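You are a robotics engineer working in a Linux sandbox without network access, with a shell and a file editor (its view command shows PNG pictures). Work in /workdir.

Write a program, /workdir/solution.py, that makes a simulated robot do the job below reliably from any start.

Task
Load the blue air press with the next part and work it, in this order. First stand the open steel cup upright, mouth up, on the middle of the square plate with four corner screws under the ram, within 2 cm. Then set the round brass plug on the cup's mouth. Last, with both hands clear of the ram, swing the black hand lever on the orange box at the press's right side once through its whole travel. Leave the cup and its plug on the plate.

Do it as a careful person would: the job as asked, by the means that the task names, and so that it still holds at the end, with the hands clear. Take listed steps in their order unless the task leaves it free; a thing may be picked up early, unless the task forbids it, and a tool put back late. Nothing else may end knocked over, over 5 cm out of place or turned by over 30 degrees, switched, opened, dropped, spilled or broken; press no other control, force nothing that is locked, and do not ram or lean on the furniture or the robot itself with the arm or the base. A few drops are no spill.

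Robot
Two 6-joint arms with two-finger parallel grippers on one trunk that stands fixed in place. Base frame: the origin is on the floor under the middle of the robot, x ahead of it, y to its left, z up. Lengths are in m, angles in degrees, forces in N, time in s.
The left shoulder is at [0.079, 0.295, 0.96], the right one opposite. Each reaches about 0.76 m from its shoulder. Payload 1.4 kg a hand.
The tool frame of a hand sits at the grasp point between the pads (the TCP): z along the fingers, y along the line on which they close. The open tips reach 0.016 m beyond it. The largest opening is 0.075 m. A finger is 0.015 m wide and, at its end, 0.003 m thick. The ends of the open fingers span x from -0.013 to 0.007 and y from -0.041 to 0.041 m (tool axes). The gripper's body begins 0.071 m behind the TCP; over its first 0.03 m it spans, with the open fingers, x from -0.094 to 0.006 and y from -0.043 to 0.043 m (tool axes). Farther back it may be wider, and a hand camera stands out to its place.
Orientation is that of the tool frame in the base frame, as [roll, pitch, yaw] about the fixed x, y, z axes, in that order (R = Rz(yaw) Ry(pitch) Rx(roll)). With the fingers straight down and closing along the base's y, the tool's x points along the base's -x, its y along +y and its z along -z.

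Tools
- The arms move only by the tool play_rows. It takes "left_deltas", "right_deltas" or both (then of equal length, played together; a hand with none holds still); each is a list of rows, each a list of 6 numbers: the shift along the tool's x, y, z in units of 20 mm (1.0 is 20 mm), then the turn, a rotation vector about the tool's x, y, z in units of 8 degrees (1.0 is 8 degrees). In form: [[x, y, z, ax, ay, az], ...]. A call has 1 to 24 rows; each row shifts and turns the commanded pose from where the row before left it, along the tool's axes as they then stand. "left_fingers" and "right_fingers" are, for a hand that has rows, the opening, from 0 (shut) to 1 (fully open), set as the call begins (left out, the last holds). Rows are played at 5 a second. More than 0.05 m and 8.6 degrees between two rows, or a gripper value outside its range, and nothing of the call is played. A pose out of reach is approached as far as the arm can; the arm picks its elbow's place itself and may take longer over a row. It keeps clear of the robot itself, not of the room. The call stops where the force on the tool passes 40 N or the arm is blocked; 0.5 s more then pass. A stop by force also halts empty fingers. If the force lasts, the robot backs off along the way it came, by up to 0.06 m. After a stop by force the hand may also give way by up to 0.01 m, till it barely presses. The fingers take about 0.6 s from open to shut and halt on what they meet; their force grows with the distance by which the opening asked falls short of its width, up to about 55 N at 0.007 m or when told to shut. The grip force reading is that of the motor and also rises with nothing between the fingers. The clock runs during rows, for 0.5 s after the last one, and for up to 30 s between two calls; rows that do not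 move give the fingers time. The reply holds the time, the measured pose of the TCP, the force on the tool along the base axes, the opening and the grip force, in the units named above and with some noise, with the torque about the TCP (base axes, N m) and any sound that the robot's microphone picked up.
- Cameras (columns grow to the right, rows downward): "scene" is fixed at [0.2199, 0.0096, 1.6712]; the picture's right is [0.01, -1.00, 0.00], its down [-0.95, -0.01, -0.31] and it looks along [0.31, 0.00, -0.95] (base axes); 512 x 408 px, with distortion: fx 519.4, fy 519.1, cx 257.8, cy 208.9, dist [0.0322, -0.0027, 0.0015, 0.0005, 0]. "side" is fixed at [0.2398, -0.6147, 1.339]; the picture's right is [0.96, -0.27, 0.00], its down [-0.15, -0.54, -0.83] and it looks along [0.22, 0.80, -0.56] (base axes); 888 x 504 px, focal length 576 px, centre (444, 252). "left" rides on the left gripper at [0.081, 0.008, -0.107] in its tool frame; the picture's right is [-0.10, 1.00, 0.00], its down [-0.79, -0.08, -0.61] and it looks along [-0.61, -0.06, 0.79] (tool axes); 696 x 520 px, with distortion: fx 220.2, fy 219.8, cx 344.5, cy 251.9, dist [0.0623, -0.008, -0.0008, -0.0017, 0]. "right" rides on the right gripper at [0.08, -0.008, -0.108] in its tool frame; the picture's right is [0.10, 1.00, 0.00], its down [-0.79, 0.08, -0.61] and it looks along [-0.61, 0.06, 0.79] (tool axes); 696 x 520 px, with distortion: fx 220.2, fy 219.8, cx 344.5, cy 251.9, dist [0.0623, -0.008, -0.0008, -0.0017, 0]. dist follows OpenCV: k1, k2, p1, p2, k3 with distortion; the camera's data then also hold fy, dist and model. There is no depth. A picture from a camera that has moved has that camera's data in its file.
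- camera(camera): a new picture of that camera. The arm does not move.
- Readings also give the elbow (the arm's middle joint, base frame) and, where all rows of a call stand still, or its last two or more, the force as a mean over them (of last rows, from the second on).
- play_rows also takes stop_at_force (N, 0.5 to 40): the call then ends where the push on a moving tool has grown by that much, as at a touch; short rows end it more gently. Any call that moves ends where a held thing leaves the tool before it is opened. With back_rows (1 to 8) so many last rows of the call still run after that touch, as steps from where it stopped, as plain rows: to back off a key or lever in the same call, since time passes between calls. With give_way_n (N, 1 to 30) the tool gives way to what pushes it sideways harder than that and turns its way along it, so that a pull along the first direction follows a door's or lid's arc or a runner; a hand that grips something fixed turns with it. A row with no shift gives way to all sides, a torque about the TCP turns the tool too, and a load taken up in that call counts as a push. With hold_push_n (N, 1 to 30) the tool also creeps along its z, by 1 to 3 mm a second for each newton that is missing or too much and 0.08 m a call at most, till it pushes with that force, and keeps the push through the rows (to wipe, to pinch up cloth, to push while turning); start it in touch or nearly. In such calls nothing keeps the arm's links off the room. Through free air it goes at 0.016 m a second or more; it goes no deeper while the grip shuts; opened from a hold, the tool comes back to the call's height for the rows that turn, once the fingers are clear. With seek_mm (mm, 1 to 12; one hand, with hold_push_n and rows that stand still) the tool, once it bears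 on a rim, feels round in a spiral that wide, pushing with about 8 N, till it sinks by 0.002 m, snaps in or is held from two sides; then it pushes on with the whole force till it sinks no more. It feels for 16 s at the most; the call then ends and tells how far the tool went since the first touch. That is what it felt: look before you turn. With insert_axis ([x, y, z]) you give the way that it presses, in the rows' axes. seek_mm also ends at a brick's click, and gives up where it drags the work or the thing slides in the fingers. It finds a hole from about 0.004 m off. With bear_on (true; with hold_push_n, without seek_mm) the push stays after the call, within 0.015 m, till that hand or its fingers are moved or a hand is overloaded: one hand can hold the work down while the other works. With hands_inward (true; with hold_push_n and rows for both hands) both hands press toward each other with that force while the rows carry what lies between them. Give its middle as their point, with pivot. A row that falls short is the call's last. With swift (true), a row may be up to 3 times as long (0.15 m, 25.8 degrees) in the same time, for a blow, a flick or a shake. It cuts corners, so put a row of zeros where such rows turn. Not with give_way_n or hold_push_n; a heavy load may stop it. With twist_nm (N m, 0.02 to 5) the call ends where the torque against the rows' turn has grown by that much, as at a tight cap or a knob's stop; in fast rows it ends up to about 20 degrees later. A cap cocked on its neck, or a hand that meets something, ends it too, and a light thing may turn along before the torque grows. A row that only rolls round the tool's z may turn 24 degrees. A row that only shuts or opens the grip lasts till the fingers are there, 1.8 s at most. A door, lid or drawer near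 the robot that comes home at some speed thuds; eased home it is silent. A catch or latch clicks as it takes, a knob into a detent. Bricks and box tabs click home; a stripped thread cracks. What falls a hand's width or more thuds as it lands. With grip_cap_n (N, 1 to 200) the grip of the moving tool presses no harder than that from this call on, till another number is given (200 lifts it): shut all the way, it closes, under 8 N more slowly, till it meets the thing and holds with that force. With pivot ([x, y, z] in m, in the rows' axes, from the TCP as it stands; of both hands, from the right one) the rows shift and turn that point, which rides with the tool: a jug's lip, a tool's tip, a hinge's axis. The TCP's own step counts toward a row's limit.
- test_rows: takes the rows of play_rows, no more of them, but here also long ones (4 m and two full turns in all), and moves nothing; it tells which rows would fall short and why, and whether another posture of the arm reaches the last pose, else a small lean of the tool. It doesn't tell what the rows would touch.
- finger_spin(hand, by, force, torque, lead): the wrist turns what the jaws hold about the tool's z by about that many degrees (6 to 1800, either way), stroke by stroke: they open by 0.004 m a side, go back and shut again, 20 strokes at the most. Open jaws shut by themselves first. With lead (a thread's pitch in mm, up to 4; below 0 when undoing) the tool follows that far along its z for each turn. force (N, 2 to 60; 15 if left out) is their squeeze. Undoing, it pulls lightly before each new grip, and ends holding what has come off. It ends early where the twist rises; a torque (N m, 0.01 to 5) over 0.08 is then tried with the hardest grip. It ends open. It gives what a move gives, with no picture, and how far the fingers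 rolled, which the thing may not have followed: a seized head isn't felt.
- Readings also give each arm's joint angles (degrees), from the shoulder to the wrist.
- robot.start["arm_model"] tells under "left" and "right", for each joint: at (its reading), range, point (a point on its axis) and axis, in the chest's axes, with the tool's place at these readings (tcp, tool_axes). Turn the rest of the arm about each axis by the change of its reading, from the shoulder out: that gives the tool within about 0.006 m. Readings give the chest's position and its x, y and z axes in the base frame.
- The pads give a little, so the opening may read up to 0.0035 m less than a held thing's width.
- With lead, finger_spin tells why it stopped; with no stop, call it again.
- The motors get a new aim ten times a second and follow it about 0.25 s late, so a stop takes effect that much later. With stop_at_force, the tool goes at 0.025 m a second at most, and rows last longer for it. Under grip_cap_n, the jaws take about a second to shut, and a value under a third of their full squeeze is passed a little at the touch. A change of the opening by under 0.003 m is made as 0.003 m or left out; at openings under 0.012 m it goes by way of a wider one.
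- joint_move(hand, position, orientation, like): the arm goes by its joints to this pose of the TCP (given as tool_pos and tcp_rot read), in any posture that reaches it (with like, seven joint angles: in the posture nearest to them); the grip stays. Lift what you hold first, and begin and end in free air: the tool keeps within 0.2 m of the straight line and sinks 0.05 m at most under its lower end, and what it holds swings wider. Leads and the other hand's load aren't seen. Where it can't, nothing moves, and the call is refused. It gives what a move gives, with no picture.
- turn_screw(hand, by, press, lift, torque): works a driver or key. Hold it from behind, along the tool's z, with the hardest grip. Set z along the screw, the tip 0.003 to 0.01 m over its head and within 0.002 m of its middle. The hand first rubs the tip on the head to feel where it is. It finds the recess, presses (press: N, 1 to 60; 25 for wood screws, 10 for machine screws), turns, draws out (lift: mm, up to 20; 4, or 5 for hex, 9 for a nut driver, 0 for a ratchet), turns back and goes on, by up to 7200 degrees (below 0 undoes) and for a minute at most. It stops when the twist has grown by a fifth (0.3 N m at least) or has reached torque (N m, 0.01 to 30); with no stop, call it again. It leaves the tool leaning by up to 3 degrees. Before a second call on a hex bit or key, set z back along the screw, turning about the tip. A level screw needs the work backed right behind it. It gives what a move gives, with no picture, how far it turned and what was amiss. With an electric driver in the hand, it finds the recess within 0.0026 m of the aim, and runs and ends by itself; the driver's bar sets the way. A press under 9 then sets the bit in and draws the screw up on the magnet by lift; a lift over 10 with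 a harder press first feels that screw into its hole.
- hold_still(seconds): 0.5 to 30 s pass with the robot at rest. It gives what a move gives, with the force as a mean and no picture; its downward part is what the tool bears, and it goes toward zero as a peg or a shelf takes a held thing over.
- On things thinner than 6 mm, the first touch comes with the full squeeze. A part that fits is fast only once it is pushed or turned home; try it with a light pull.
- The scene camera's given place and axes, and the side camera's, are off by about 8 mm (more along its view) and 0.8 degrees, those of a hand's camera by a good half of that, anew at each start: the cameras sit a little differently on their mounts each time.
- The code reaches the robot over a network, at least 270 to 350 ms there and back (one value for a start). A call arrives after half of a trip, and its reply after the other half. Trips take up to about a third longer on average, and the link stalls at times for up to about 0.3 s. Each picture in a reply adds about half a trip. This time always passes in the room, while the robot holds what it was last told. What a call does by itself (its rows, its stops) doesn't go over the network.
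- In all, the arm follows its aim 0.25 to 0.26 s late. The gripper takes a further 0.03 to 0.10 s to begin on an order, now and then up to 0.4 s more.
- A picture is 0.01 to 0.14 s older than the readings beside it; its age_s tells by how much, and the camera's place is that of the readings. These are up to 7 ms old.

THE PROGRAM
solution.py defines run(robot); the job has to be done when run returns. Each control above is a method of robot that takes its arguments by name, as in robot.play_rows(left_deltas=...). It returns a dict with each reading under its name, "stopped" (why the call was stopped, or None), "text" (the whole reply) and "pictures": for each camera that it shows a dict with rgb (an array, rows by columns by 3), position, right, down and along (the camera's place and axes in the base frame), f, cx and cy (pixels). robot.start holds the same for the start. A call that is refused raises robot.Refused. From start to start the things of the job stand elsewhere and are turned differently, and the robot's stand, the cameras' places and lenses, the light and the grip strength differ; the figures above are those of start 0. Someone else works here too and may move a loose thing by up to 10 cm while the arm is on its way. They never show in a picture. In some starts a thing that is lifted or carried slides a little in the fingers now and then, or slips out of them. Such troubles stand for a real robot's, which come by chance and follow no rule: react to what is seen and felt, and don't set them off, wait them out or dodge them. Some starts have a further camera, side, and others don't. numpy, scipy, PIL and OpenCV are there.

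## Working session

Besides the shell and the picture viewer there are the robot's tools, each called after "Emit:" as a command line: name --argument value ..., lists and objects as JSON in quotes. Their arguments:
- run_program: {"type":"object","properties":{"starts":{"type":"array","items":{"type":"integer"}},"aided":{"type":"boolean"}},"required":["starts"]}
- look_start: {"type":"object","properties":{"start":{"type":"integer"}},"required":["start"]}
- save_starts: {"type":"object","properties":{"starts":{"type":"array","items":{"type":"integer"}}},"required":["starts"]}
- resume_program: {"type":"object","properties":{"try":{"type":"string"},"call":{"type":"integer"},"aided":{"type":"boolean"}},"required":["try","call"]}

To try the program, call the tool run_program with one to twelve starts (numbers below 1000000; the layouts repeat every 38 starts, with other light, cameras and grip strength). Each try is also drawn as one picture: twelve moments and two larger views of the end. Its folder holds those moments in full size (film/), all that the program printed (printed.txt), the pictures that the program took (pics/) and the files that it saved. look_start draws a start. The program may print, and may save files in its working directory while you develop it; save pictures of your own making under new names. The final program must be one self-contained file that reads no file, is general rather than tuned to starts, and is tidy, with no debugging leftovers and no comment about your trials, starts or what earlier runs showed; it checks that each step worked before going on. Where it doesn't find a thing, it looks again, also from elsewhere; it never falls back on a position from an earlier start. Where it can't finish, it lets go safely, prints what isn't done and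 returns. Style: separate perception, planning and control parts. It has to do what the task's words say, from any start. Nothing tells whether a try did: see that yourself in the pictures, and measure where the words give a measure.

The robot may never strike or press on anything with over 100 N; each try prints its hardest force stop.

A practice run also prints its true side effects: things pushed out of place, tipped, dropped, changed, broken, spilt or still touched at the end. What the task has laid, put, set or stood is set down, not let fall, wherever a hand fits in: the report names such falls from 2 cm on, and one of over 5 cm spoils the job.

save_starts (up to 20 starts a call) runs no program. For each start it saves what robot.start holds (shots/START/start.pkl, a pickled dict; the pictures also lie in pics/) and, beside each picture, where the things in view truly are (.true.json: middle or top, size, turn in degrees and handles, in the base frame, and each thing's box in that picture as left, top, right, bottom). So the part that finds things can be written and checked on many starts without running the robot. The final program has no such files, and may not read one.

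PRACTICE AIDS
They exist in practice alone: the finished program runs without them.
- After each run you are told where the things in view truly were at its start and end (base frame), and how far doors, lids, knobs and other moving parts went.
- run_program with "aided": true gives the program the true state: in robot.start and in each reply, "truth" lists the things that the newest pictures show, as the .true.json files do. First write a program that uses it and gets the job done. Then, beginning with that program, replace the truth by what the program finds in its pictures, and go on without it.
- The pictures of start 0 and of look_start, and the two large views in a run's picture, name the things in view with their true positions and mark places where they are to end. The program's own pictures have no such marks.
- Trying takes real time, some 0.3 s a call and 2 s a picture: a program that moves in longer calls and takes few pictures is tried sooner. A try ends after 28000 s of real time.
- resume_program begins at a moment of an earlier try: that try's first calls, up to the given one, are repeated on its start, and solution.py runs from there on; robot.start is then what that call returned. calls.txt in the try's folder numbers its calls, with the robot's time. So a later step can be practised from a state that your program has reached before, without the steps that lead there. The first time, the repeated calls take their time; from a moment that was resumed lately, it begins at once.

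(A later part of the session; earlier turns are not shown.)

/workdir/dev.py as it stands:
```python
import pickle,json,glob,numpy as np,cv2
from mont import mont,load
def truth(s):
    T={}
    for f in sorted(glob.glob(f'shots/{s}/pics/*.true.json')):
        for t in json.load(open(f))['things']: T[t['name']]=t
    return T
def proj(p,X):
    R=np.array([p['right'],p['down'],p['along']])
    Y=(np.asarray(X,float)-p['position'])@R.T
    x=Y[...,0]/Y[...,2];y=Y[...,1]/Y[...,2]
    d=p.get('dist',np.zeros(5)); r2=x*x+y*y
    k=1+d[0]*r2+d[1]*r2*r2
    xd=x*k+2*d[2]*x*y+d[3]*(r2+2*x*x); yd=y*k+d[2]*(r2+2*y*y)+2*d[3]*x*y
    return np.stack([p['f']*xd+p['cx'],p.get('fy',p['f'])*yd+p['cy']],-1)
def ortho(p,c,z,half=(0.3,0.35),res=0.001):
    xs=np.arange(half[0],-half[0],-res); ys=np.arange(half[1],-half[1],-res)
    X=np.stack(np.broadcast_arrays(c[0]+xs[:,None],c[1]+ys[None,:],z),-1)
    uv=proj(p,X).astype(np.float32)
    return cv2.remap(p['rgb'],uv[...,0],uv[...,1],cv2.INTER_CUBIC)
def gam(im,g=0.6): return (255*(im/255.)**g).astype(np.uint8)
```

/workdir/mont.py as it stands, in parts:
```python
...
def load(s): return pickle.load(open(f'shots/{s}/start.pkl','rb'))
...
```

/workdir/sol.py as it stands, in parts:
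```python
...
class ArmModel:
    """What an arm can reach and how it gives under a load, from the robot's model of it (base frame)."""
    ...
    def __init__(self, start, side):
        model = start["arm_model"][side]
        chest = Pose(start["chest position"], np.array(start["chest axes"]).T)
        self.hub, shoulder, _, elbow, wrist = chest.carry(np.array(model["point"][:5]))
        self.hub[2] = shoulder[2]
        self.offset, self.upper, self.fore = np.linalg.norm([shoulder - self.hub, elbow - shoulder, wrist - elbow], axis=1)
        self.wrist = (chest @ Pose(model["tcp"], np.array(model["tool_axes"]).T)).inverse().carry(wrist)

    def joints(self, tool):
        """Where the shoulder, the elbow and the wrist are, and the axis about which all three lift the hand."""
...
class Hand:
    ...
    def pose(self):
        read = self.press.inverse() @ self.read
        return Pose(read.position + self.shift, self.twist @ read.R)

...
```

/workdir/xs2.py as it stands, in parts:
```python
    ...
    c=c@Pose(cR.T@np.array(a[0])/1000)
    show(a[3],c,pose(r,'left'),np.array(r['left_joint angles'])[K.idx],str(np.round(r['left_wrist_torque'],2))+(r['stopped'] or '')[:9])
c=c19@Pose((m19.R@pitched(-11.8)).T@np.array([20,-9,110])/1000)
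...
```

```bash
cd /workdir && grep -v hue runs/015_start2/trace.txt | cut -c1-150 | sed -n '20,175p'
```

```text
15 t32.9 l at [-94.6 185.9 860.6] tilt 34.7 F [  2.2   0.4 -12.9] gap 68.9 58.7 
16    look l at [-95.  186.1 857.4] shift [-33.6   5.3  -6.6] twist [0.5 3.  1.1] sh 0.70
16        cup [-96.1 185.9 813.9] lean 0.5 sh 0.58 err [ 2.1 -0.2  1.8] true tilt 1
17 t47.9 l at [ -3.9   1.6 839.3] tilt 34.0 F [ 5.9 -2.9  0.6] gap 67.5 59.6 
18 t49.7 l at [ -3.1   1.5 839.5] tilt 34.3 F [ 0.5  0.1 -0.3] gap 75.0 0.1 
19 t53.1 l at [-39.6  24.3 920.8] tilt 35.3 F [ 6.1 -3.4  0.2] gap 75.0 0.2 
20 t57.3 l at [-229.7  179.6 1036.5] tilt 42.5 F [ 1.5 -1.9  1.2] gap 75.0 0.1 
21    look l at [-227.5  177.7 1038.9] shift [-32.3   3.1  -4.4] twist [1.  2.3 1. ] sh 0.78
21        cup [  1.5   6.7 793.8] lean 0.1 sh 0.86 err [ 3.5 -2.3  0.7] true tilt 0
21        plug [  1.9   5.2 850.6] lean 4.8 sh 0.32 err [ -17.2 -179.    70.6] true tilt 0
21        plug [ 19.9 184.9 779.5] lean 0.0 sh 0.70 err [-0.1  0.9 -0.5] true tilt 0
22 t63.4 l at [-18.8 192.6 888.6] tilt 34.7 F [-6.9  1.2 -0.6] gap 75.0 0.0 
23    look l at [-19.3 194.2 889.5] shift [-33.3   4.3  -3.5] twist [0.1 2.6 0.8] sh 0.67
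23        plug [ 21.  184.7 778.3] lean 0.2 sh 0.75 err [ 1.   0.7 -1.7] true tilt 0
24 t66.3 l at [  7.5 188.  834. ] tilt 34.2 F [-7.1  1.1  0.7] gap 75.0 0.0 
25    look l at [  8.1 189.  833.9] shift [-33.3   5.2  -3.7] twist [0.1 2.5 0.9] sh 0.66
25        plug [ 20.8 185.1 778.7] lean 0.3 sh 0.78 err [ 0.8  1.1 -1.3] true tilt 0
26 t68.7 l at [ 16.4 186.4 806.7] tilt 34.2 F [-5.2  1.4  1.1] gap 75.0 0.0 
27    look l at [ 16.8 186.1 808. ] shift [-33.6   4.9  -2.6] twist [0.4 2.5 1.2] sh 0.74
27        plug [ 20.2 184.2 780.4] lean 0.4 sh 0.78 err [0.1 0.2 0.4] true tilt 0
28 t71.5 l at [ 16.6 186.3 808. ] tilt 34.1 F [-4.   0.6  1.3] gap 60.8 58.4 
29 t74.5 l at [ 16.9 186.3 838.1] tilt 33.5 F [-1.2  0.2 -7.3] gap 60.8 58.9 
30    look l at [ 16.5 194.6 843.9] shift [-34.6  13.2   3. ] twist [1.2 3.1 0.6] sh 0.52
30        plug [ 18.6 193.4 816.3] lean 1.3 sh 0.79 err [-0.1  9.3  8.3] true tilt 1
31 t81.1 l at [  9.4 100.6 909.4] tilt 33.8 F [-1.2  0.7 -7.7] gap 60.8 58.4 
32    look l at [ 13.6  96.4 899.6] shift [-31.1   8.7  -6.9] twist [0.9 3.  1.3] sh 0.70
32        plug [ 16.5  94.5 872. ] lean 0.4 sh 0.54 err [ 0.5  0.6 -0. ] true tilt 0
33 t83.0 l at [ 13.   96.  899.8] tilt 34.1 F [-0.1  0.5 -7.5] gap 60.8 58.4 
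34 t92.4 l at [ 26.8 182.  832.2] tilt 37.4 F [-0.8  0.3 -0.3] gap 0.0 43.9 stopped in row 10 (left hand): the held thing left the tool; the commanded
34 SETBACK the left arm was stopped in row 10 (left hand): the held thing left the tool; the commanded pose is now the measured one
35 t95.0 l at [ 26.8 182.  832.3] tilt 37.4 F [-0.1  0.2 -0.2] gap 75.0 0.1 
36 t98.4 l at [-19.5 193.8 908.4] tilt 37.4 F [ 4.5 -1.3 -1. ] gap 75.0 0.0 
37 t102.2 l at [-229.7  179.5 1035.1] tilt 42.3 F [2.7 0.1 1.6] gap 75.0 0.0 
38    look l at [-229.2  175.1 1037.8] shift [-31.4   4.2  -4.4] twist [1.  2.4 1.2] sh 0.78
38        cup [  2.    6.4 793.5] lean 0.1 sh 0.86 err [ 4.  -2.5  0.4] true tilt 0
38        plug [  2.5   5.1 850.2] lean 5.0 sh 0.35 err [ -15.6 -174.1   70.2] true tilt 0
38        plug [ 21.5 179.7 777.9] lean 0.2 sh 0.67 err [ 2.5  0.7 -2.1] true tilt 0
39 t108.1 l at [-16.5 187.4 887.9] tilt 35.2 F [-6.3  1.2 -0.9] gap 75.0 0.1 
40    look l at [-17.9 188.3 889.3] shift [-33.3   4.8  -3. ] twist [0.2 2.6 0.9] sh 0.65
40        plug [ 20.8 179.6 778.2] lean 0.3 sh 0.75 err [ 1.8  0.6 -1.8] true tilt 0
41 t111.0 l at [  6.9 182.5 833.7] tilt 34.6 F [-5.1  1.3  1. ] gap 75.0 0.1 
42    look l at [  7.4 183.1 833.1] shift [-33.2   5.2  -3.4] twist [0.2 2.4 0.9] sh 0.61
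42        plug [ 20.1 180.4 779.2] lean 0.4 sh 0.77 err [ 1.1  1.4 -0.9] true tilt 0
43 t113.3 l at [ 15.7 180.8 807.1] tilt 34.6 F [-5.  1.  1.] gap 75.0 0.0 
44    look l at [ 15.9 180.1 808.1] shift [-33.4   4.2  -2.7] twist [0.5 2.5 1.1] sh 0.72
44        plug [ 19.3 179.3 780.5] lean 0.3 sh 0.81 err [0.3 0.3 0.5] true tilt 0
45 t116.1 l at [ 16.2 180.  808. ] tilt 34.4 F [-4.   0.3  1.3] gap 60.5 59.4 
46 t119.9 l at [ 32.8 176.7 872. ] tilt 38.8 F [0.  0.3 0.5] gap 0.0 41.2 stopped in row 11 (left hand): the held thing left the tool; the commanded p
47 t120.9 l at [ 32.9 176.7 872.1] tilt 38.9 F [ 0.4 -0.4  0.2] gap 0.0 41.1 
47 SETBACK the left arm was stopped in row 11 (left hand): the held thing left the tool; the commanded pose is now the measured one
48 t123.2 l at [ 32.9 176.8 872.1] tilt 38.9 F [-0.1 -0.1  0. ] gap 75.0 0.1 
49 t126.6 l at [-12.5 187.7 949.2] tilt 38.9 F [ 5.7 -1.3  0.1] gap 75.0 0.0 
50 t130.4 l at [-231.4  180.7 1032.9] tilt 42.0 F [ 2.2  0.4 -0.1] gap 75.0 0.1 
51    look l at [-229.1  181.1 1031.4] shift [-31.9   4.3  -4.7] twist [0.9 2.3 1.2] sh 0.79
51        cup [  1.8   6.4 793.7] lean 0.1 sh 0.86 err [ 3.8 -2.5  0.6] true tilt 0
51        plug [  2.4   5.3 850.5] lean 5.0 sh 0.31 err [ -17.8 -174.1   70.5] true tilt 0
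51        plug [ 21.5 179.8 779.2] lean 0.0 sh 0.70 err [ 0.5  0.8 -0.8] true tilt 0
52 t136.3 l at [-16.6 187.2 890.1] tilt 35.3 F [-5.8  0.9 -0.5] gap 75.0 0.0 
53    look l at [-17.4 187.8 892.3] shift [-33.3   4.4  -2.9] twist [0.3 2.7 0.9] sh 0.66
53        plug [ 22.5 179.6 778.4] lean 0.1 sh 0.70 err [ 1.5  0.6 -1.6] true tilt 0
54 t139.1 l at [  8.1 182.8 833.6] tilt 34.6 F [-6.   1.2  0.6] gap 75.0 0.1 
55    look l at [  8.8 183.6 833. ] shift [-33.3   4.9  -3.6] twist [0.2 2.4 0.9] sh 0.62
55        plug [ 21.8 180.2 778.9] lean 0.4 sh 0.75 err [ 0.8  1.2 -1.1] true tilt 0
56 t141.5 l at [ 17.5 180.5 806.3] tilt 34.6 F [-6.4  1.3  1.2] gap 75.0 0.1 
57    look l at [ 17.7 181.3 808. ] shift [-33.5   5.3  -1.9] twist [0.7 2.6 1.1] sh 0.67
57        plug [ 21.  180.2 781.2] lean 0.0 sh 0.78 err [-0.1  1.1  1.2] true tilt 0
58 t144.3 l at [ 17.8 181.3 808.1] tilt 34.1 F [-5.2  0.8  1. ] gap 61.0 58.7 
59 t147.3 l at [ 18.5 182.2 838.4] tilt 33.5 F [ 0.2 -0.3 -7.7] gap 61.0 59.2 
60    look l at [ 18.7 182.3 835.5] shift [-33.9   5.3  -4.8] twist [0.6 2.9 1. ] sh 0.50
60        plug [ 21.2 180.9 808.5] lean 0.7 sh 0.80 err [0.4 0.9 1.5] true tilt 1
61 t152.4 l at [ 25.2  94.3 868.8] tilt 39.3 F [ 0.7 -0.6 -0.2] gap 0.0 43.4 stopped in row 12 (left hand): the held thing left the tool; the commande
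62 t153.5 l at [ 25.2  94.3 868.8] tilt 39.3 F [ 0.  -0.   0.2] gap 0.0 43.8 
62 SETBACK the left arm was stopped in row 12 (left hand): the held thing left the tool; the commanded pose is now the measured one
63 t155.7 l at [ 25.3  94.5 868.9] tilt 39.3 F [-1.   0.5 -0.5] gap 74.5 0.1 
64 t159.1 l at [-18.3 111.9 944.7] tilt 39.2 F [ 4.6 -1.4 -0.4] gap 74.5 0.2 
65 t162.9 l at [-229.   181.8 1036.8] tilt 42.7 F [ 3.3 -0.4  2.3] gap 74.5 0.2 
66    look l at [-226.3  180.7 1037.5] shift [-32.    4.1  -4.2] twist [1.  2.3 1.3] sh 0.75
66        cup [  1.    7.3 794.2] lean 0.0 sh 0.84 err [ 2.9 -1.7  1.1] true tilt 0
66        plug [  0.9   5.2 851.1] lean 5.4 sh 0.33 err [ -26.1 -116.9   61.1] true tilt 27
66        plug [ 40.1 121.8 780.7] lean 0.0 sh 0.36 err [12.1 -0.2 -9.3] true tilt 27
67 t169.2 l at [  1.6 131.2 893.7] tilt 35.0 F [-5.3  1.5 -0.7] gap 74.5 0.1 
68    look l at [  2.5 132.6 895.5] shift [-31.7   5.4  -2.4] twist [0.7 2.6 0.9] sh 0.64
68        plug [ 35.7 121.7 779.9] lean 0.0 sh 0.30 err [  7.7  -0.3 -10.1] true tilt 27
69 t172.1 l at [ 23.  126.3 838.1] tilt 34.2 F [-8.2  2.1  0.6] gap 74.5 0.1 
70    look l at [ 23.4 127.2 837.9] shift [-32.    6.2  -2.8] twist [0.7 3.  0.8] sh 0.64
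70        plug [ 37.6 121.4 778.7] lean 0.0 sh 0.25 err [  9.6  -0.6 -11.3] true tilt 27
70 SETBACK the plug was not where it had been
71 t174.7 l at [ 22.8 127.2 837.7] tilt 33.8 F [-5.8  1.4  0.6] gap 74.5 0.1 
72 t178.2 l at [-18.8 143.5 909.5] tilt 33.7 F [ 6.8 -2.5 -0.2] gap 74.5 0.0 
73 t181.9 l at [-231.4  182.3 1035.9] tilt 42.2 F [3.2 0.3 2.2] gap 74.5 0.1 
74    look l at [-230.1  180.6 1034.7] shift [-31.4   4.3  -4. ] twist [0.9 2.3 1.2] sh 0.75
74        cup [  3.7   5.5 793.1] lean 0.0 sh 0.87 err [ 5.7 -3.4  0.1] true tilt 0
74        plug [  6.4   2.4 848.7] lean 0.0 sh 0.33 err [ -20.7 -119.9   58.7] true tilt 27
74        plug [ 43.9 121.3 779.4] lean 0.0 sh 0.41 err [ 15.9  -0.7 -10.5] true tilt 27
75 t188.0 l at [  9.1 130.7 894. ] tilt 35.3 F [-7.5  1.8 -0.5] gap 74.5 0.0 
76    look l at [ 10.8 131.6 896. ] shift [-30.7   4.9  -2.4] twist [0.7 2.5 0.9] sh 0.66
76        plug [ 39.4 120.2 776.2] lean 0.0 sh 0.28 err [ 11.4  -1.8 -13.6] true tilt 27
76 SETBACK the plug was not where it had been
77 t190.6 l at [ 10.1 131.4 895.7] tilt 35.0 F [-5.3  1.6 -0.5] gap 74.5 0.0 
78 t194.1 l at [-34.  148.5 967.6] tilt 34.1 F [ 4.4 -1.6 -0.1] gap 74.5 0.0 
79 t197.5 l at [-228.5  181.6 1035.3] tilt 41.9 F [3.  0.6 2.3] gap 74.5 0.1 
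80    look l at [-225.5  180.3 1036.1] shift [-28.2   3.6  -1.7] twist [0.9 2.2 1.1] sh 0.73
80        cup [ 27.  -10.3 781.9] lean 0.0 sh 0.85 err [ 28.8 -19.3  -9.9] true tilt 0
81 t203.0 l at [-36.3  28.  917.3] tilt 33.6 F [-6.1  4.3 -1.4] gap 74.5 0.1 
82    look l at [-27.5  28.3 918.6] shift [-20.2   3.5  -0.6] twist [1.2 2.2 1.4] sh 0.59
82        cup [ 49.4 -26.3 756.8] lean 0.0 sh 0.31 err [ 50.9 -35.1 -32.5] true tilt 0
82 SETBACK the cup was not where it had been
83 t205.6 l at [-28.2  27.7 918.4] tilt 29.7 F [-4.7  3.  -0.8] gap 74.5 0.1 
84 t209.0 l at [-67.8  52.4 990.9] tilt 28.7 F [ 5.2 -3.   0.9] gap 74.5 0.0 
85 t212.4 l at [-230.8  179.7 1035.4] tilt 38.6 F [ 1.9 -2.2  2.1] gap 74.5 0.0 
86    look l at [-204.4  159.1 1038.2] shift [  5.5 -17.5   2.5] twist [ 2.3 -0.2  0.4] sh 0.52
86        cup none
87 t217.4 l at [-172.8    3.8 1028. ] tilt 25.4 F [-2.7  2.8 -2.2] gap 74.5 0.1 
88    look l at [-171.9    3.8 1028.3] shift [  5.5 -17.5   2.5] twist [ 2.3 -0.2  0.4] sh 0.15
88        cup [  44.2 -384.7  648.7] lean 0.0 sh 0.26 err [  45.1 -392.8 -131.4] true tilt 0
89 t223.6 l at [-104.   257.5 1017.7] tilt 26.1 F [-3.8 -0.3 -2.8] gap 74.5 0.1 
90    look l at [-103.8  257.9 1017.3] shift [  5.5 -17.5   2.5] twist [ 2.3 -0.2  0.4] sh 0.14
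90        cup [ 387.5 -590.9  641.8] lean 0.0 sh 0.42 err [ 388.7 -599.  -138.2] true tilt 0
91 t231.3 l at [ 70.6 -47.9 938.8] tilt 25.2 F [-5.5  3.4 -1.1] gap 74.5 0.0 
92 t232.3 l at [ 65.8 -45.3 917.3] tilt 19.3 F [-1.1  1.  -0.8] gap 74.5 0.0 
93 t233.9 l at [ 66.5 -45.9 912. ] tilt 18.7 F [ 1.3 -0.4 -1.5] gap 74.5 0.0 
94 t235.2 l at [ 65.5 -45.7 904. ] tilt 16.8 F [ 0.8  0.8 -3.8] gap 74.5 0.0 
95 t236.2 l at [ 68.7 -47.7 912.8] tilt 20.1 F [ 1.9 -0.9 -3.9] gap 74.5 0.0 
96 t237.4 l at [ 70.  -47.7 915.3] tilt 21.0 F [-0.4  0.9 -1. ] gap 74.5 0.1 
97 t238.4 l at [ 70.4 -47.2 915.4] tilt 21.2 F [-1.6  0.8 -0.6] gap 74.5 0.0 
98 t239.7 l at [ 72.8 -46.6 920. ] tilt 22.6 F [ 0.3 -1.7 -1.7] gap 74.5 0.0 
99 t240.7 l at [ 73.  -45.3 918.7] tilt 22.2 F [-2.2 -0.4  0.5] gap 74.5 0.0 
100 t242.1 l at [ 78.5 -42.2 924.7] tilt 24.3 F [-0.3 -0.6  0.7] gap 74.5 0.1 
101 t243.5 l at [ 93.2 -15.1 922.1] tilt 23.2 F [0.2 0.4 0. ] gap 74.5 0.0 
102    look l at [ 94.  -14.8 922.1] shift [  5.5 -17.5   2.5] twist [ 2.3 -0.2  0.4] sh 0.26
102        cup [  712.1 -1121.2   477.4] lean 0.0 sh 0.36 err [  713.1 -1129.4  -302.7] true tilt 0
103 t247.3 l at [110.   11.9 921.1] tilt 24.5 F [-3.8  1.6  0.4] gap 74.5 0.0 
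104 t248.5 l at [129.9  56.1 914. ] tilt 24.2 F [ 1.  -0.8 -1.3] gap 74.5 0.1 
105 t251.2 l at [135.9 135.1 885.8] tilt 19.7 F [-1.5 -8.6  0.5] gap 73.9 0.0 
106 t253.0 l at [133.8 135.6 887.1] tilt 20.8 F [-1.4 -9.9 -0.5] gap 73.6 0.2 
107 t254.0 l at [127.4 138.4 878.5] tilt 17.3 F [ -0.9 -11.3  -4. ] gap 74.2 0.0 
108 t255.3 l at [133.6 142.7 906.6] tilt 23.1 F [ -1.7 -14.4   0.8] gap 74.2 0.0 
109 t256.3 l at [130.2 142.2 898.2] tilt 23.3 F [ -7.7 -13.9   1.8] gap 73.6 0.0 
110 t258.7 l at [127.3 146.5 895. ] tilt 27.4 F [-10.2 -17.9  -0.9] gap 73.1 0.0 
111 t260.2 l at [114.3 141.  897.8] tilt 31.3 F [-8.3 -0.5  0.5] gap 74.5 0.1 stopped in row 3 (left hand): the arm was blocked (hand on something out
111 SETBACK the left arm was stopped in row 3 (left hand): the arm was blocked (hand on something outside); the commanded pose is now the measured one
112 t262.0 l at [116.7 138.4 898.5] tilt 31.4 F [-5.4 -1.2 -0.5] gap 74.5 0.1 
113 t265.4 l at [ 91.6 182.9 971. ] tilt 30.2 F [ 8.4 -0.4  1.1] gap 74.5 0.2 
114 t270.2 l at [-230.4  167.5 1031.2] tilt 29.0 F [ 2.9 -0.1  2.6] gap 74.5 0.0 
115    look l at [-229.7  167.7 1031.4] shift [  5.5 -17.5   2.5] twist [ 2.3 -0.2  0.4] sh 0.23
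115        cup none
116 t275.3 l at [-166.9    7.3 1022.5] tilt 24.0 F [-3.5  3.8 -2.9] gap 74.5 0.0 
117    look l at [-165.9    7.3 1022.8] shift [  5.5 -17.5   2.5] twist [ 2.3 -0.2  0.4] sh 0.10
117        cup [  42.8 -385.   649.6] lean 0.0 sh 0.27 err [  43.8 -393.1 -130.5] true tilt 0
118 t281.4 l at [-111.7  257.9 1028.7] tilt 28.8 F [-3.1 -0.8 -2.5] gap 74.5 0.1 
119    look l at [-111.1  258.2 1028.6] shift [  5.5 -17.5   2.5] twist [ 2.3 -0.2  0.4] sh 0.13
119        cup [ 394.3 -601.6  639.1] lean 0.0 sh 0.46 err [ 395.6 -609.6 -141. ] true tilt 0
120 t288.9 l at [ 78.8 -37.9 936.7] tilt 25.8 F [-7.   4.5 -0.9] gap 74.5 0.0 
121 t289.9 l at [ 75.9 -36.9 930.3] tilt 23.7 F [-7.8  4.9 -1.3] gap 74.5 0.1 
122 t291.0 l at [ 77.9 -37.9 931.6] tilt 24.5 F [-4.1  2.9  0.2] gap 74.5 0.1 
123 t292.2 l at [ 77.6 -38.2 932.1] tilt 24.7 F [0.7 0.3 0.4] gap 74.5 0.0 
```

```bash
cd /workdir && cat > tl.py <<'E'
import pickle,sys,glob,numpy as np
from scipy.spatial.transform import Rotation
np.set_printoptions(precision=1,suppress=True,linewidth=200)
d=glob.glob(f'runs/{sys.argv[1]}')[0]
L=pickle.load(open(d+'/log.pkl','rb'));last={};O=None
for n,(name,kw,r) in enumerate(L):
    T={t['name']:t for t in r.get('truth',[])}
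    if 'press bolster' in T: O=np.array(T['press bolster']['top'])*[1,1,0]
    for k in('steel housing','brass end plug'):
        if k in T:
            s=(tuple(T[k]['centre']),T[k]['tilt'])
            if s!=last.get(k):
                last[k]=s;rel=''
                if 'left_tool_pos' in r: rel=f"rel {(np.array(s[0])-r['left_tool_pos'])*1000} gap {r['left_finger_gap']*1000:.1f} t{r['time']} rows {len(kw.get('left_deltas',[]))} {r.get('heard','')}"
                print(n,name,k[:5],(np.array(s[0])-O)*1000,'tilt',s[1],rel,(r.get('stopped') or '')[:70])
E
for s in 2 3 7 15 21; do echo == $s; python tl.py 015_start$s; done
```

```text
== 2
0 start steel [-98. 186. 810.] tilt 0 rel [ 135.5  -31.4 -186.3] gap 75.0 t0.0 rows 0  
0 start brass [ 20. 184. 791.] tilt 0 rel [ 253.5  -33.4 -205.3] gap 75.0 t0.0 rows 0  
15 play_rows steel [-98. 186. 844.] tilt 1 rel [ -5.6   6.2 -19.7] gap 68.9 t32.9 rows 15  
17 play_rows steel [ -2.   9. 825.] tilt 0 rel [ -3.7  12.6 -20.9] gap 67.5 t47.9 rows 17  
29 play_rows brass [ 19. 184. 819.] tilt 1 rel [ -1.3   2.2 -21.7] gap 60.8 t74.5 rows 11  
31 play_rows brass [ 16.  94. 883.] tilt 0 rel [  1.    6.3 -23.4] gap 60.8 t81.1 rows 21  
34 play_rows brass [ 19. 179. 791.] tilt 0 rel [ -8.8   5.3 -48.1] gap 0.0 t92.4 rows 12  stopped in row 10 (left hand): the held thing left the tool; the comma
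46 play_rows brass [ 21. 179. 791.] tilt 0 rel [-15.1   5.9 -83.7] gap 0.0 t119.9 rows 11  stopped in row 11 (left hand): the held thing left the tool; the comma
59 play_rows brass [ 21. 180. 818.] tilt 1 rel [ -0.9   2.7 -22.3] gap 61.0 t147.3 rows 11  
61 play_rows brass [ 28. 122. 801.] tilt 27 rel [ -2.   32.5 -72.6] gap 0.0 t152.4 rows 20  stopped in row 12 (left hand): the held thing left the tool; the comma
== 3
0 start steel [-120.   57.  810.] tilt 0 rel [ 166.7 -114.8 -186.4] gap 74.9 t0.0 rows 0  
0 start brass [ 20. 183. 791.] tilt 0 rel [ 306.7   11.2 -205.4] gap 74.9 t0.0 rows 0  
15 play_rows steel [-120.   56.  810.] tilt 0 rel [-7.3  1.3 -8.4] gap 69.2 t31.2 rows 5  
16 play_rows steel [-122.   57.  840.] tilt 1 rel [ -9.2   2.7 -10.1] gap 69.2 t35.3 rows 16  
18 play_rows steel [ -6.   5. 825.] tilt 0 rel [ -7.4   3.5 -10.4] gap 69.2 t47.1 rows 13  
30 play_rows brass [ 17. 184. 813.] tilt 2 rel [ -3.5   0.9 -14.3] gap 60.8 t74.8 rows 11  
32 play_rows brass [ 13.  96. 896.] tilt 1 rel [ -2.1   2.4 -14.1] gap 60.8 t81.5 rows 21  
34 play_rows brass [ -4.   4. 903.] tilt 2 rel [ -1.8   2.2 -13.6] gap 60.8 t85.8 rows 13  
35 play_rows brass [ -1.   3. 901.] tilt 2 rel [ -1.4   2.7 -13.5] gap 60.8 t87.4 rows 4  
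36 play_rows brass [ -5.   3. 883.] tilt 0 rel [ -2.3   2.5 -14.4] gap 60.8 t89.1 rows 4  
38 play_rows brass [ -5.   3. 884.] tilt 0 rel [ -2.4   2.6 -13.4] gap 60.8 t91.0 rows 1  
39 play_rows brass [ 21. 177. 791.] tilt 1 rel [ -1.9   0.4 -11.9] gap 60.8 t104.8 rows 16  
40 play_rows brass [ 21. 177. 791.] tilt 0 rel [ -1.7   0.9 -12.1] gap 74.9 t107.3 rows 5  
50 play_rows brass [ 21. 178. 791.] tilt 0 rel [ -2.7   1.  -10.7] gap 61.2 t129.0 rows 5  
51 play_rows brass [ 14. 179. 791.] tilt 0 rel [-28.    4.4 -77.2] gap 0.0 t132.4 rows 11  stopped in row 11 (left hand): the held thing left the tool; the comma
67 play_rows brass [  8. 180. 813.] tilt 2 rel [ -3.    2.  -14.7] gap 60.4 t164.5 rows 11  
69 play_rows brass [  5.  95. 892.] tilt 1 rel [ -2.1   2.7 -15.8] gap 60.4 t170.4 rows 21  
71 play_rows brass [ -2.   3. 904.] tilt 1 rel [ -2.3   2.3 -15.2] gap 60.4 t174.5 rows 12  
72 play_rows brass [ -1.   3. 896.] tilt 1 rel [ -1.9   2.6 -14.8] gap 60.4 t176.2 rows 4  
73 play_rows brass [ -2.   3. 887.] tilt 1 rel [ -1.5   2.1 -15.6] gap 60.4 t177.6 rows 3  
76 play_rows brass [  7. 158. 791.] tilt 0 rel [ -20.2   -5.  -123. ] gap 0.0 t187.6 rows 15  stopped in row 7 (left hand): the held thing left the tool; the comman
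102 play_rows steel [  3. -59. 825.] tilt 0 rel [  11.  -108.6  -52.3] gap 74.9 t242.0 rows 19  
== 7
0 start steel [-121.  145.  810.] tilt 0 rel [ 207.8 -295.8 -185.5] gap 74.9 t0.0 rows 0  
0 start brass [  2. 142. 791.] tilt 0 rel [ 330.8 -298.8 -204.5] gap 74.9 t0.0 rows 0  
18 play_rows steel [-124.  145.  845.] tilt 1 rel [ -6.    3.1 -11.9] gap 68.6 t38.5 rows 15  
20 play_rows steel [ -3.   1. 825.] tilt 0 rel [ -3.7   4.2 -12.5] gap 68.6 t52.7 rows 15  
36 play_rows brass [  2. 141. 791.] tilt 0 rel [ -1.5  -0.5 -20.5] gap 60.5 t83.7 rows 5  
37 play_rows brass [ -4. 142. 814.] tilt 2 rel [ -2.4  -0.8 -22.2] gap 60.5 t86.9 rows 12  
39 play_rows brass [  1.  93. 890.] tilt 1 rel [ -1.    2.  -23.2] gap 60.5 t93.2 rows 17  
41 play_rows brass [  2.  -1. 905.] tilt 2 rel [  0.    1.7 -22.8] gap 60.5 t97.3 rows 12  
42 play_rows brass [  2.  -1. 897.] tilt 2 rel [  1.    2.  -23.7] gap 60.5 t99.0 rows 4  
43 play_rows brass [  1.  -1. 891.] tilt 2 rel [ -0.4   1.3 -23.4] gap 60.5 t100.4 rows 3  
45 play_rows brass [ -3.   1. 873.] tilt 1 rel [ -0.9   2.2 -23.3] gap 60.5 t103.1 rows 4  
47 play_rows brass [ -1.   0. 866.] tilt 1 rel [ -0.2   1.6 -22.3] gap 60.5 t107.7 rows 14  
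49 play_rows brass [ -4.   2. 864.] tilt 11 rel [ -3.5   3.1 -24.2] gap 74.9 t110.5 rows 5  
61 play_rows brass [ -4.   1. 864.] tilt 11 rel [ -1.2   0.8 -13.3] gap 60.9 t135.3 rows 5  
62 play_rows steel [ -4.   1. 825.] tilt 0 rel [  0.6   0.2 -64.8] gap 60.9 t137.9 rows 9  
62 play_rows brass [ -6.   3. 874.] tilt 10 rel [ -1.4   2.2 -15.8] gap 60.9 t137.9 rows 9  
63 camera brass [ -6.   2. 874.] tilt 10  
64 play_rows brass [ -3.   0. 901.] tilt 4 rel [ -2.2   2.3 -14.8] gap 60.9 t140.5 rows 5  
65 play_rows brass [ -6.   1. 888.] tilt 4 rel [ -2.9   2.4 -15.7] gap 60.9 t142.0 rows 3  
67 play_rows brass [ -4.  -2. 889.] tilt 1 rel [ -2.5   3.7 -14.7] gap 60.9 t144.6 rows 4  
68 play_rows brass [ -7.  -1. 876.] tilt 1 rel [ -3.9   2.1 -15. ] gap 60.9 t146.0 rows 3  
70 play_rows brass [ -6.  -1. 876.] tilt 1 rel [ -3.9   1.2 -15.2] gap 60.9 t148.4 rows 3  
71 play_rows brass [ -4.  -1. 876.] tilt 1 rel [ -3.7   1.2 -14.6] gap 60.9 t149.8 rows 3  
73 play_rows brass [ -2.   0. 874.] tilt 1 rel [ -3.9   0.9 -14.4] gap 60.9 t152.3 rows 3  
75 play_rows brass [ -2.   0. 866.] tilt 1 rel [ -3.6   0.8 -13.5] gap 60.9 t156.7 rows 13  
77 play_rows brass [ -4.   1. 863.] tilt 9 rel [ -5.5   1.7 -16.3] gap 74.9 t159.5 rows 5  
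== 15
0 start steel [-110.  199.  810.] tilt 0 rel [ 305.8 -279.8 -184.5] gap 74.9 t0.0 rows 0  
0 start brass [ 20. 173. 791.] tilt 0 rel [ 435.8 -305.8 -203.5] gap 74.9 t0.0 rows 0  
19 play_rows steel [-114.  199.  839.] tilt 1 rel [-11.2  -0.5  -8.9] gap 68.3 t40.5 rows 18  
21 play_rows steel [ -9.   2. 825.] tilt 0 rel [-7.6  2.3 -8.2] gap 68.3 t57.4 rows 19  
33 play_rows brass [ 16. 174. 812.] tilt 2 rel [ -3.6   0.2 -13.3] gap 60.5 t84.3 rows 12  
35 play_rows brass [ 17. 174. 813.] tilt 2 rel [ -3.   -1.  -12.8] gap 60.5 t87.1 rows 1  
36 play_rows brass [ 16. 175. 792.] tilt 3 rel [ -3.   -1.4 -12.1] gap 60.5 t93.0 rows 7  
37 play_rows brass [ 16. 175. 791.] tilt 0 rel [ -8.8  -0.3 -17.1] gap 74.5 t95.0 rows 5  
63 play_rows brass [ 17. 176. 791.] tilt 0 rel [ -0.9  -1.4 -10.7] gap 60.5 t145.9 rows 5  
64 play_rows brass [ 14. 176. 815.] tilt 1 rel [ -2.7  -2.1 -13.6] gap 60.5 t149.3 rows 13  
66 play_rows brass [ 14. 176. 816.] tilt 1 rel [ -2.9  -2.1 -12.9] gap 60.5 t151.9 rows 1  
67 play_rows brass [ 13. 176. 792.] tilt 2 rel [ -1.7  -2.5 -11.7] gap 60.5 t157.7 rows 7  
68 play_rows brass [ 13. 176. 791.] tilt 0 rel [ -7.4  -1.3 -16.1] gap 74.5 t159.8 rows 5  
== 21
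0 start steel [-78. 172. 810.] tilt 0 rel [ 238.3 -307.2 -185.6] gap 75.0 t0.0 rows 0  
0 start brass [ 20. 185. 791.] tilt 0 rel [ 336.3 -294.2 -204.6] gap 75.0 t0.0 rows 0  
14 play_rows steel [-78. 171. 810.] tilt 0 rel [ -2.3  -0.4 -10.8] gap 69.7 t30.0 rows 5  
15 play_rows steel [-78. 172. 842.] tilt 1 rel [ -4.1   1.4 -13.5] gap 69.7 t33.8 rows 15  
17 play_rows steel [ -3.   6. 825.] tilt 0 rel [ -0.2   1.4 -12.9] gap 69.7 t48.0 rows 15  
29 play_rows brass [ 18. 186. 818.] tilt 1 rel [  0.8  -1.  -16. ] gap 60.5 t74.9 rows 11  
31 play_rows brass [ 14.  98. 892.] tilt 0 rel [  2.9   0.8 -16.5] gap 60.5 t81.8 rows 21  
33 play_rows brass [  4.   4. 905.] tilt 2 rel [  4.8  -1.2 -15.5] gap 60.5 t86.1 rows 13  
34 play_rows brass [  2.   4. 895.] tilt 2 rel [  4.   -0.6 -16.2] gap 60.5 t87.7 rows 4  
35 play_rows brass [  3.   2. 892.] tilt 2 rel [  4.9  -1.1 -15.8] gap 60.5 t89.1 rows 3  
37 play_rows brass [ -2.   5. 876.] tilt 0 rel [  3.9  -0.4 -15.5] gap 60.5 t91.8 rows 4  
38 camera brass [ -2.   5. 875.] tilt 1  
39 play_rows brass [ -1.   4. 866.] tilt 0 rel [  4.1  -1.2 -14.6] gap 60.5 t96.6 rows 15  
41 play_rows brass [ -3.   6. 864.] tilt 12 rel [  2.1   0.9 -16.1] gap 74.5 t99.4 rows 5  
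55 play_rows steel [ -3.   5. 825.] tilt 0 rel [  0.3  -0.6 -53.8] gap 60.5 t127.1 rows 5  
55 play_rows brass [ -3.   5. 864.] tilt 12 rel [  0.3  -0.6 -14.8] gap 60.5 t127.1 rows 5  
56 play_rows brass [ -4.   5. 882.] tilt 11 rel [  0.4   0.5 -16.5] gap 60.5 t129.7 rows 9  
58 play_rows brass [ -3.   5. 897.] tilt 7 rel [ -0.7   0.9 -16.4] gap 60.5 t132.2 rows 4  
59 play_rows brass [ -2.   4. 894.] tilt 7 rel [ -0.7  -0.2 -16.2] gap 60.5 t133.6 rows 3  
61 play_rows brass [ -4.   7. 880.] tilt 5 rel [ -0.8   1.5 -16.1] gap 60.5 t136.2 rows 4  
63 play_rows brass [ -4.   6. 872.] tilt 5 rel [ -0.5   1.8 -15.4] gap 60.5 t138.6 rows 3  
65 play_rows brass [ -3.   5. 864.] tilt 5 rel [ -0.5   1.5 -14.9] gap 60.5 t143.0 rows 13  
67 play_rows brass [ -4.   6. 864.] tilt 11 rel [ -1.2   2.6 -13.7] gap 74.5 t145.8 rows 5  
83 play_rows brass [ -3.   5. 858.] tilt 0 rel [ 227.5 -165.9 -173.1] gap 74.5 t189.4 rows 0 snap 
```

```bash
cd /workdir && python - <<'E'
import pickle
L=pickle.load(open('runs/015_start1/log.pkl','rb'))
for n in (36,38,44,50): print(n,L[n][2]['text'][:420].replace('\n',' | '),'\n', [k for k in L[n][2] if 'left' not in k and 'right' not in k])
L=pickle.load(open('runs/015_start2/log.pkl','rb'))
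for n in (34,46): print(n,L[n][2]['text'][:700].replace('\n',' | '))
from sol import *
a=ArmModel(L[0][2],'left');print(a.offset,a.upper,a.fore,a.wrist,a.hub)
print(L[0][2]['arm_model']['left']['range'])
L=pickle.load(open('runs/015_start1/log.pkl','rb'))
from dv import pose
for n in (38,39,40,44,50,57,62,66):
    (s,e,w),_=a.joints(pose(L[n][2],'left'));print(n,np.linalg.norm(w-s)/(a.upper+a.fore),L[n][2]['left_joint angles'])
E
grep -n -A1 "^32 " runs/015_start2/trace.txt | cut -c1-150
```

```text
36 time: 93.4 | left_tool_pos: [0.6423, 0.0738, 0.9105] | left_tcp_rot: [-176.9, 40.6, 160.5] | left_ft_force: [-1.9, 0.9, 0.6] | left_mean force: [-5.1, 2.16, 0.21] | left_wrist_torque: [0.02, 0.0, 0.04] | left_finger_gap: 0.075 | left_grasp_force: 0.0 | left_joint angles: [20.5, 61.3, 0.0, 34.6, 43.4, 87.5, 0.8] | left_elbow: [0.296, 0.212, 1.087] | right_tool_pos: [0.2807, -0.33, 0.9993] | right_tcp_rot: [-179.8, 19.5, 179.8] | right_ft_for 
 ['stopped', 'text', 'time', 'chest position', 'chest axes', 'truth', 'pictures']
38 time: 95.5 | left_tool_pos: [0.6536, 0.0693, 0.8746] | left_tcp_rot: [-177.5, 39.0, 159.7] | left_ft_force: [3.3, -0.5, -1.9] | left_wrist_torque: [-0.04, 0.09, 0.03] | left_finger_gap: 0.075 | left_grasp_force: 0.1 | left_joint angles: [20.7, 74.4, 0.0, 16.2, 50.3, 87.8, 0.3] | left_elbow: [0.3169, 0.2031, 1.0309] | left hand out of reach, approached as far as the arm can: row 2 (row 2: the arm is stretched; short by 0.018 m and 1.0  
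 ['stopped', 'text', 'time', 'chest position', 'chest axes', 'truth', 'pictures']
44 time: 101.8 | left_tool_pos: [0.659, 0.0676, 0.8744] | left_tcp_rot: [-178.1, 40.4, 158.9] | left_ft_force: [0.4, 0.4, 0.2] | left_wrist_torque: [-0.06, 0.06, 0.02] | left_finger_gap: 0.075 | left_grasp_force: 0.0 | left_joint angles: [20.7, 75.7, 0.0, 14.0, 49.9, 87.8, -0.3] | left_elbow: [0.318, 0.203, 1.0251] | left hand out of reach, approached as far as the arm can: row 1 (row 1: the arm is stretched; short by 0.007 m and 1.0 deg 
 ['stopped', 'text', 'time', 'chest position', 'chest axes', 'truth', 'pictures']
50 time: 108.0 | left_tool_pos: [0.6574, 0.0682, 0.8509] | left_tcp_rot: [-178.2, 38.7, 158.9] | left_ft_force: [0.9, 0.0, -2.9] | left_wrist_torque: [-0.01, 0.11, -0.04] | left_finger_gap: 0.075 | left_grasp_force: 0.1 | left_joint angles: [20.7, 78.0, 0.0, 14.1, 49.3, 88.0, -0.3] | left_elbow: [0.3199, 0.2019, 1.015] | left hand out of reach, approached as far as the arm can: row 1 (row 1: the arm is stretched; short by 0.008 m and 0.0 
 ['stopped', 'text', 'time', 'chest position', 'chest axes', 'truth', 'pictures']
34 time: 92.4 | left_tool_pos: [0.5878, 0.1787, 0.8391] | left_tcp_rot: [-179.8, 40.5, 165.5] | left_ft_force: [-0.8, 0.3, -0.3] | left_wrist_torque: [0.01, 0.03, 0.02] | left_finger_gap: 0.0 | left_grasp_force: 43.9 | left_joint angles: [12.6, 40.7, 0.0, 89.0, 9.9, 88.6, -1.5] | left_elbow: [0.2471, 0.2579, 1.16] | right_tool_pos: [0.2789, -0.3299, 0.9999] | right_tcp_rot: [-179.9, 19.7, -180.0] | right_ft_force: [-0.3, -0.4, 0.1] | right_wrist_torque: [0.01, 0.03, -0.01] | right_finger_gap: 0.075 | right_grasp_force: 0.0 | right_joint angles: [-8.2, -19.6, 0.0, 116.0, 64.0, 87.3, -7.7] | right_elbow: [-0.0079, -0.29, 1.209] | left joints allow a turn about the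 tool's z of: [120.0, -120.0] | chest position: [-0.0002, -0.0, 0.959
46 time: 119.9 | left_tool_pos: [0.5961, 0.1781, 0.8747] | left_tcp_rot: [-179.8, 41.4, 165.4] | left_ft_force: [0.0, 0.3, 0.5] | left_wrist_torque: [0.0, 0.01, -0.01] | left_finger_gap: 0.0 | left_grasp_force: 41.2 | left_joint angles: [12.5, 38.7, 0.0, 84.0, 15.8, 88.4, -1.6] | left_elbow: [0.2411, 0.26, 1.166] | right_tool_pos: [0.2789, -0.3299, 0.9999] | right_tcp_rot: [-179.9, 19.8, 179.9] | right_ft_force: [-0.6, 0.1, 0.0] | right_wrist_torque: [-0.02, 0.0, -0.03] | right_finger_gap: 0.075 | right_grasp_force: 0.1 | right_joint angles: [-8.2, -19.6, 0.0, 116.0, 64.0, 87.3, -7.7] | right_elbow: [-0.0079, -0.29, 1.209] | left joints allow a turn about the tool's z of: [120.0, -120.0] | chest position: [-0.0002, -0.0, 0.9599] | 
0.019984994770477164 0.2639617777012256 0.2522600890622803 [-0.  -0.  -0.2] [0.1 0.3 1. ]
[[-148.0, 173.0], [-88.0, 118.0], [0.0, 0.0], [2.0, 175.0], [-88.0, 88.0], [2.0, 178.0], [-118.0, 118.0]]
38 1.000185007893881 [20.7, 74.4, 0.0, 16.2, 50.3, 87.8, 0.3]
39 1.0005978242917515 [20.6, 74.6, 0.0, 16.4, 49.8, 87.8, 0.3]
40 1.000287492480928 [20.6, 72.6, 0.0, 16.5, 48.2, 87.7, 0.0]
44 0.9996918033540261 [20.7, 75.7, 0.0, 14.0, 49.9, 87.8, -0.3]
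50 0.9996951595041167 [20.7, 78.0, 0.0, 14.1, 49.3, 88.0, -0.3]
57 1.000525681755609 [20.7, 75.4, 0.0, 15.9, 45.9, 88.0, -0.3]
62 0.9999883423671295 [20.7, 77.0, 0.0, 14.8, 46.6, 88.0, -0.3]
66 1.0004665590377664 [20.7, 77.2, 0.0, 14.7, 46.6, 88.0, -0.3]
51:32    look l at [ 13.6  96.4 899.6] shift [-31.1   8.7  -6.9] twist [0.9 3.  1.3] sh 0.70
52:32        plug [ 16.5  94.5 872. ] lean 0.4 sh 0.54 err [ 0.5  0.6 -0. ] true tilt 0
53:32 hue [0.2, 0.22, 0.27]
54-33 t83.0 l at [ 13.   96.  899.8] tilt 34.1 F [-0.1  0.5 -7.5] gap 60.8 58.4 
```

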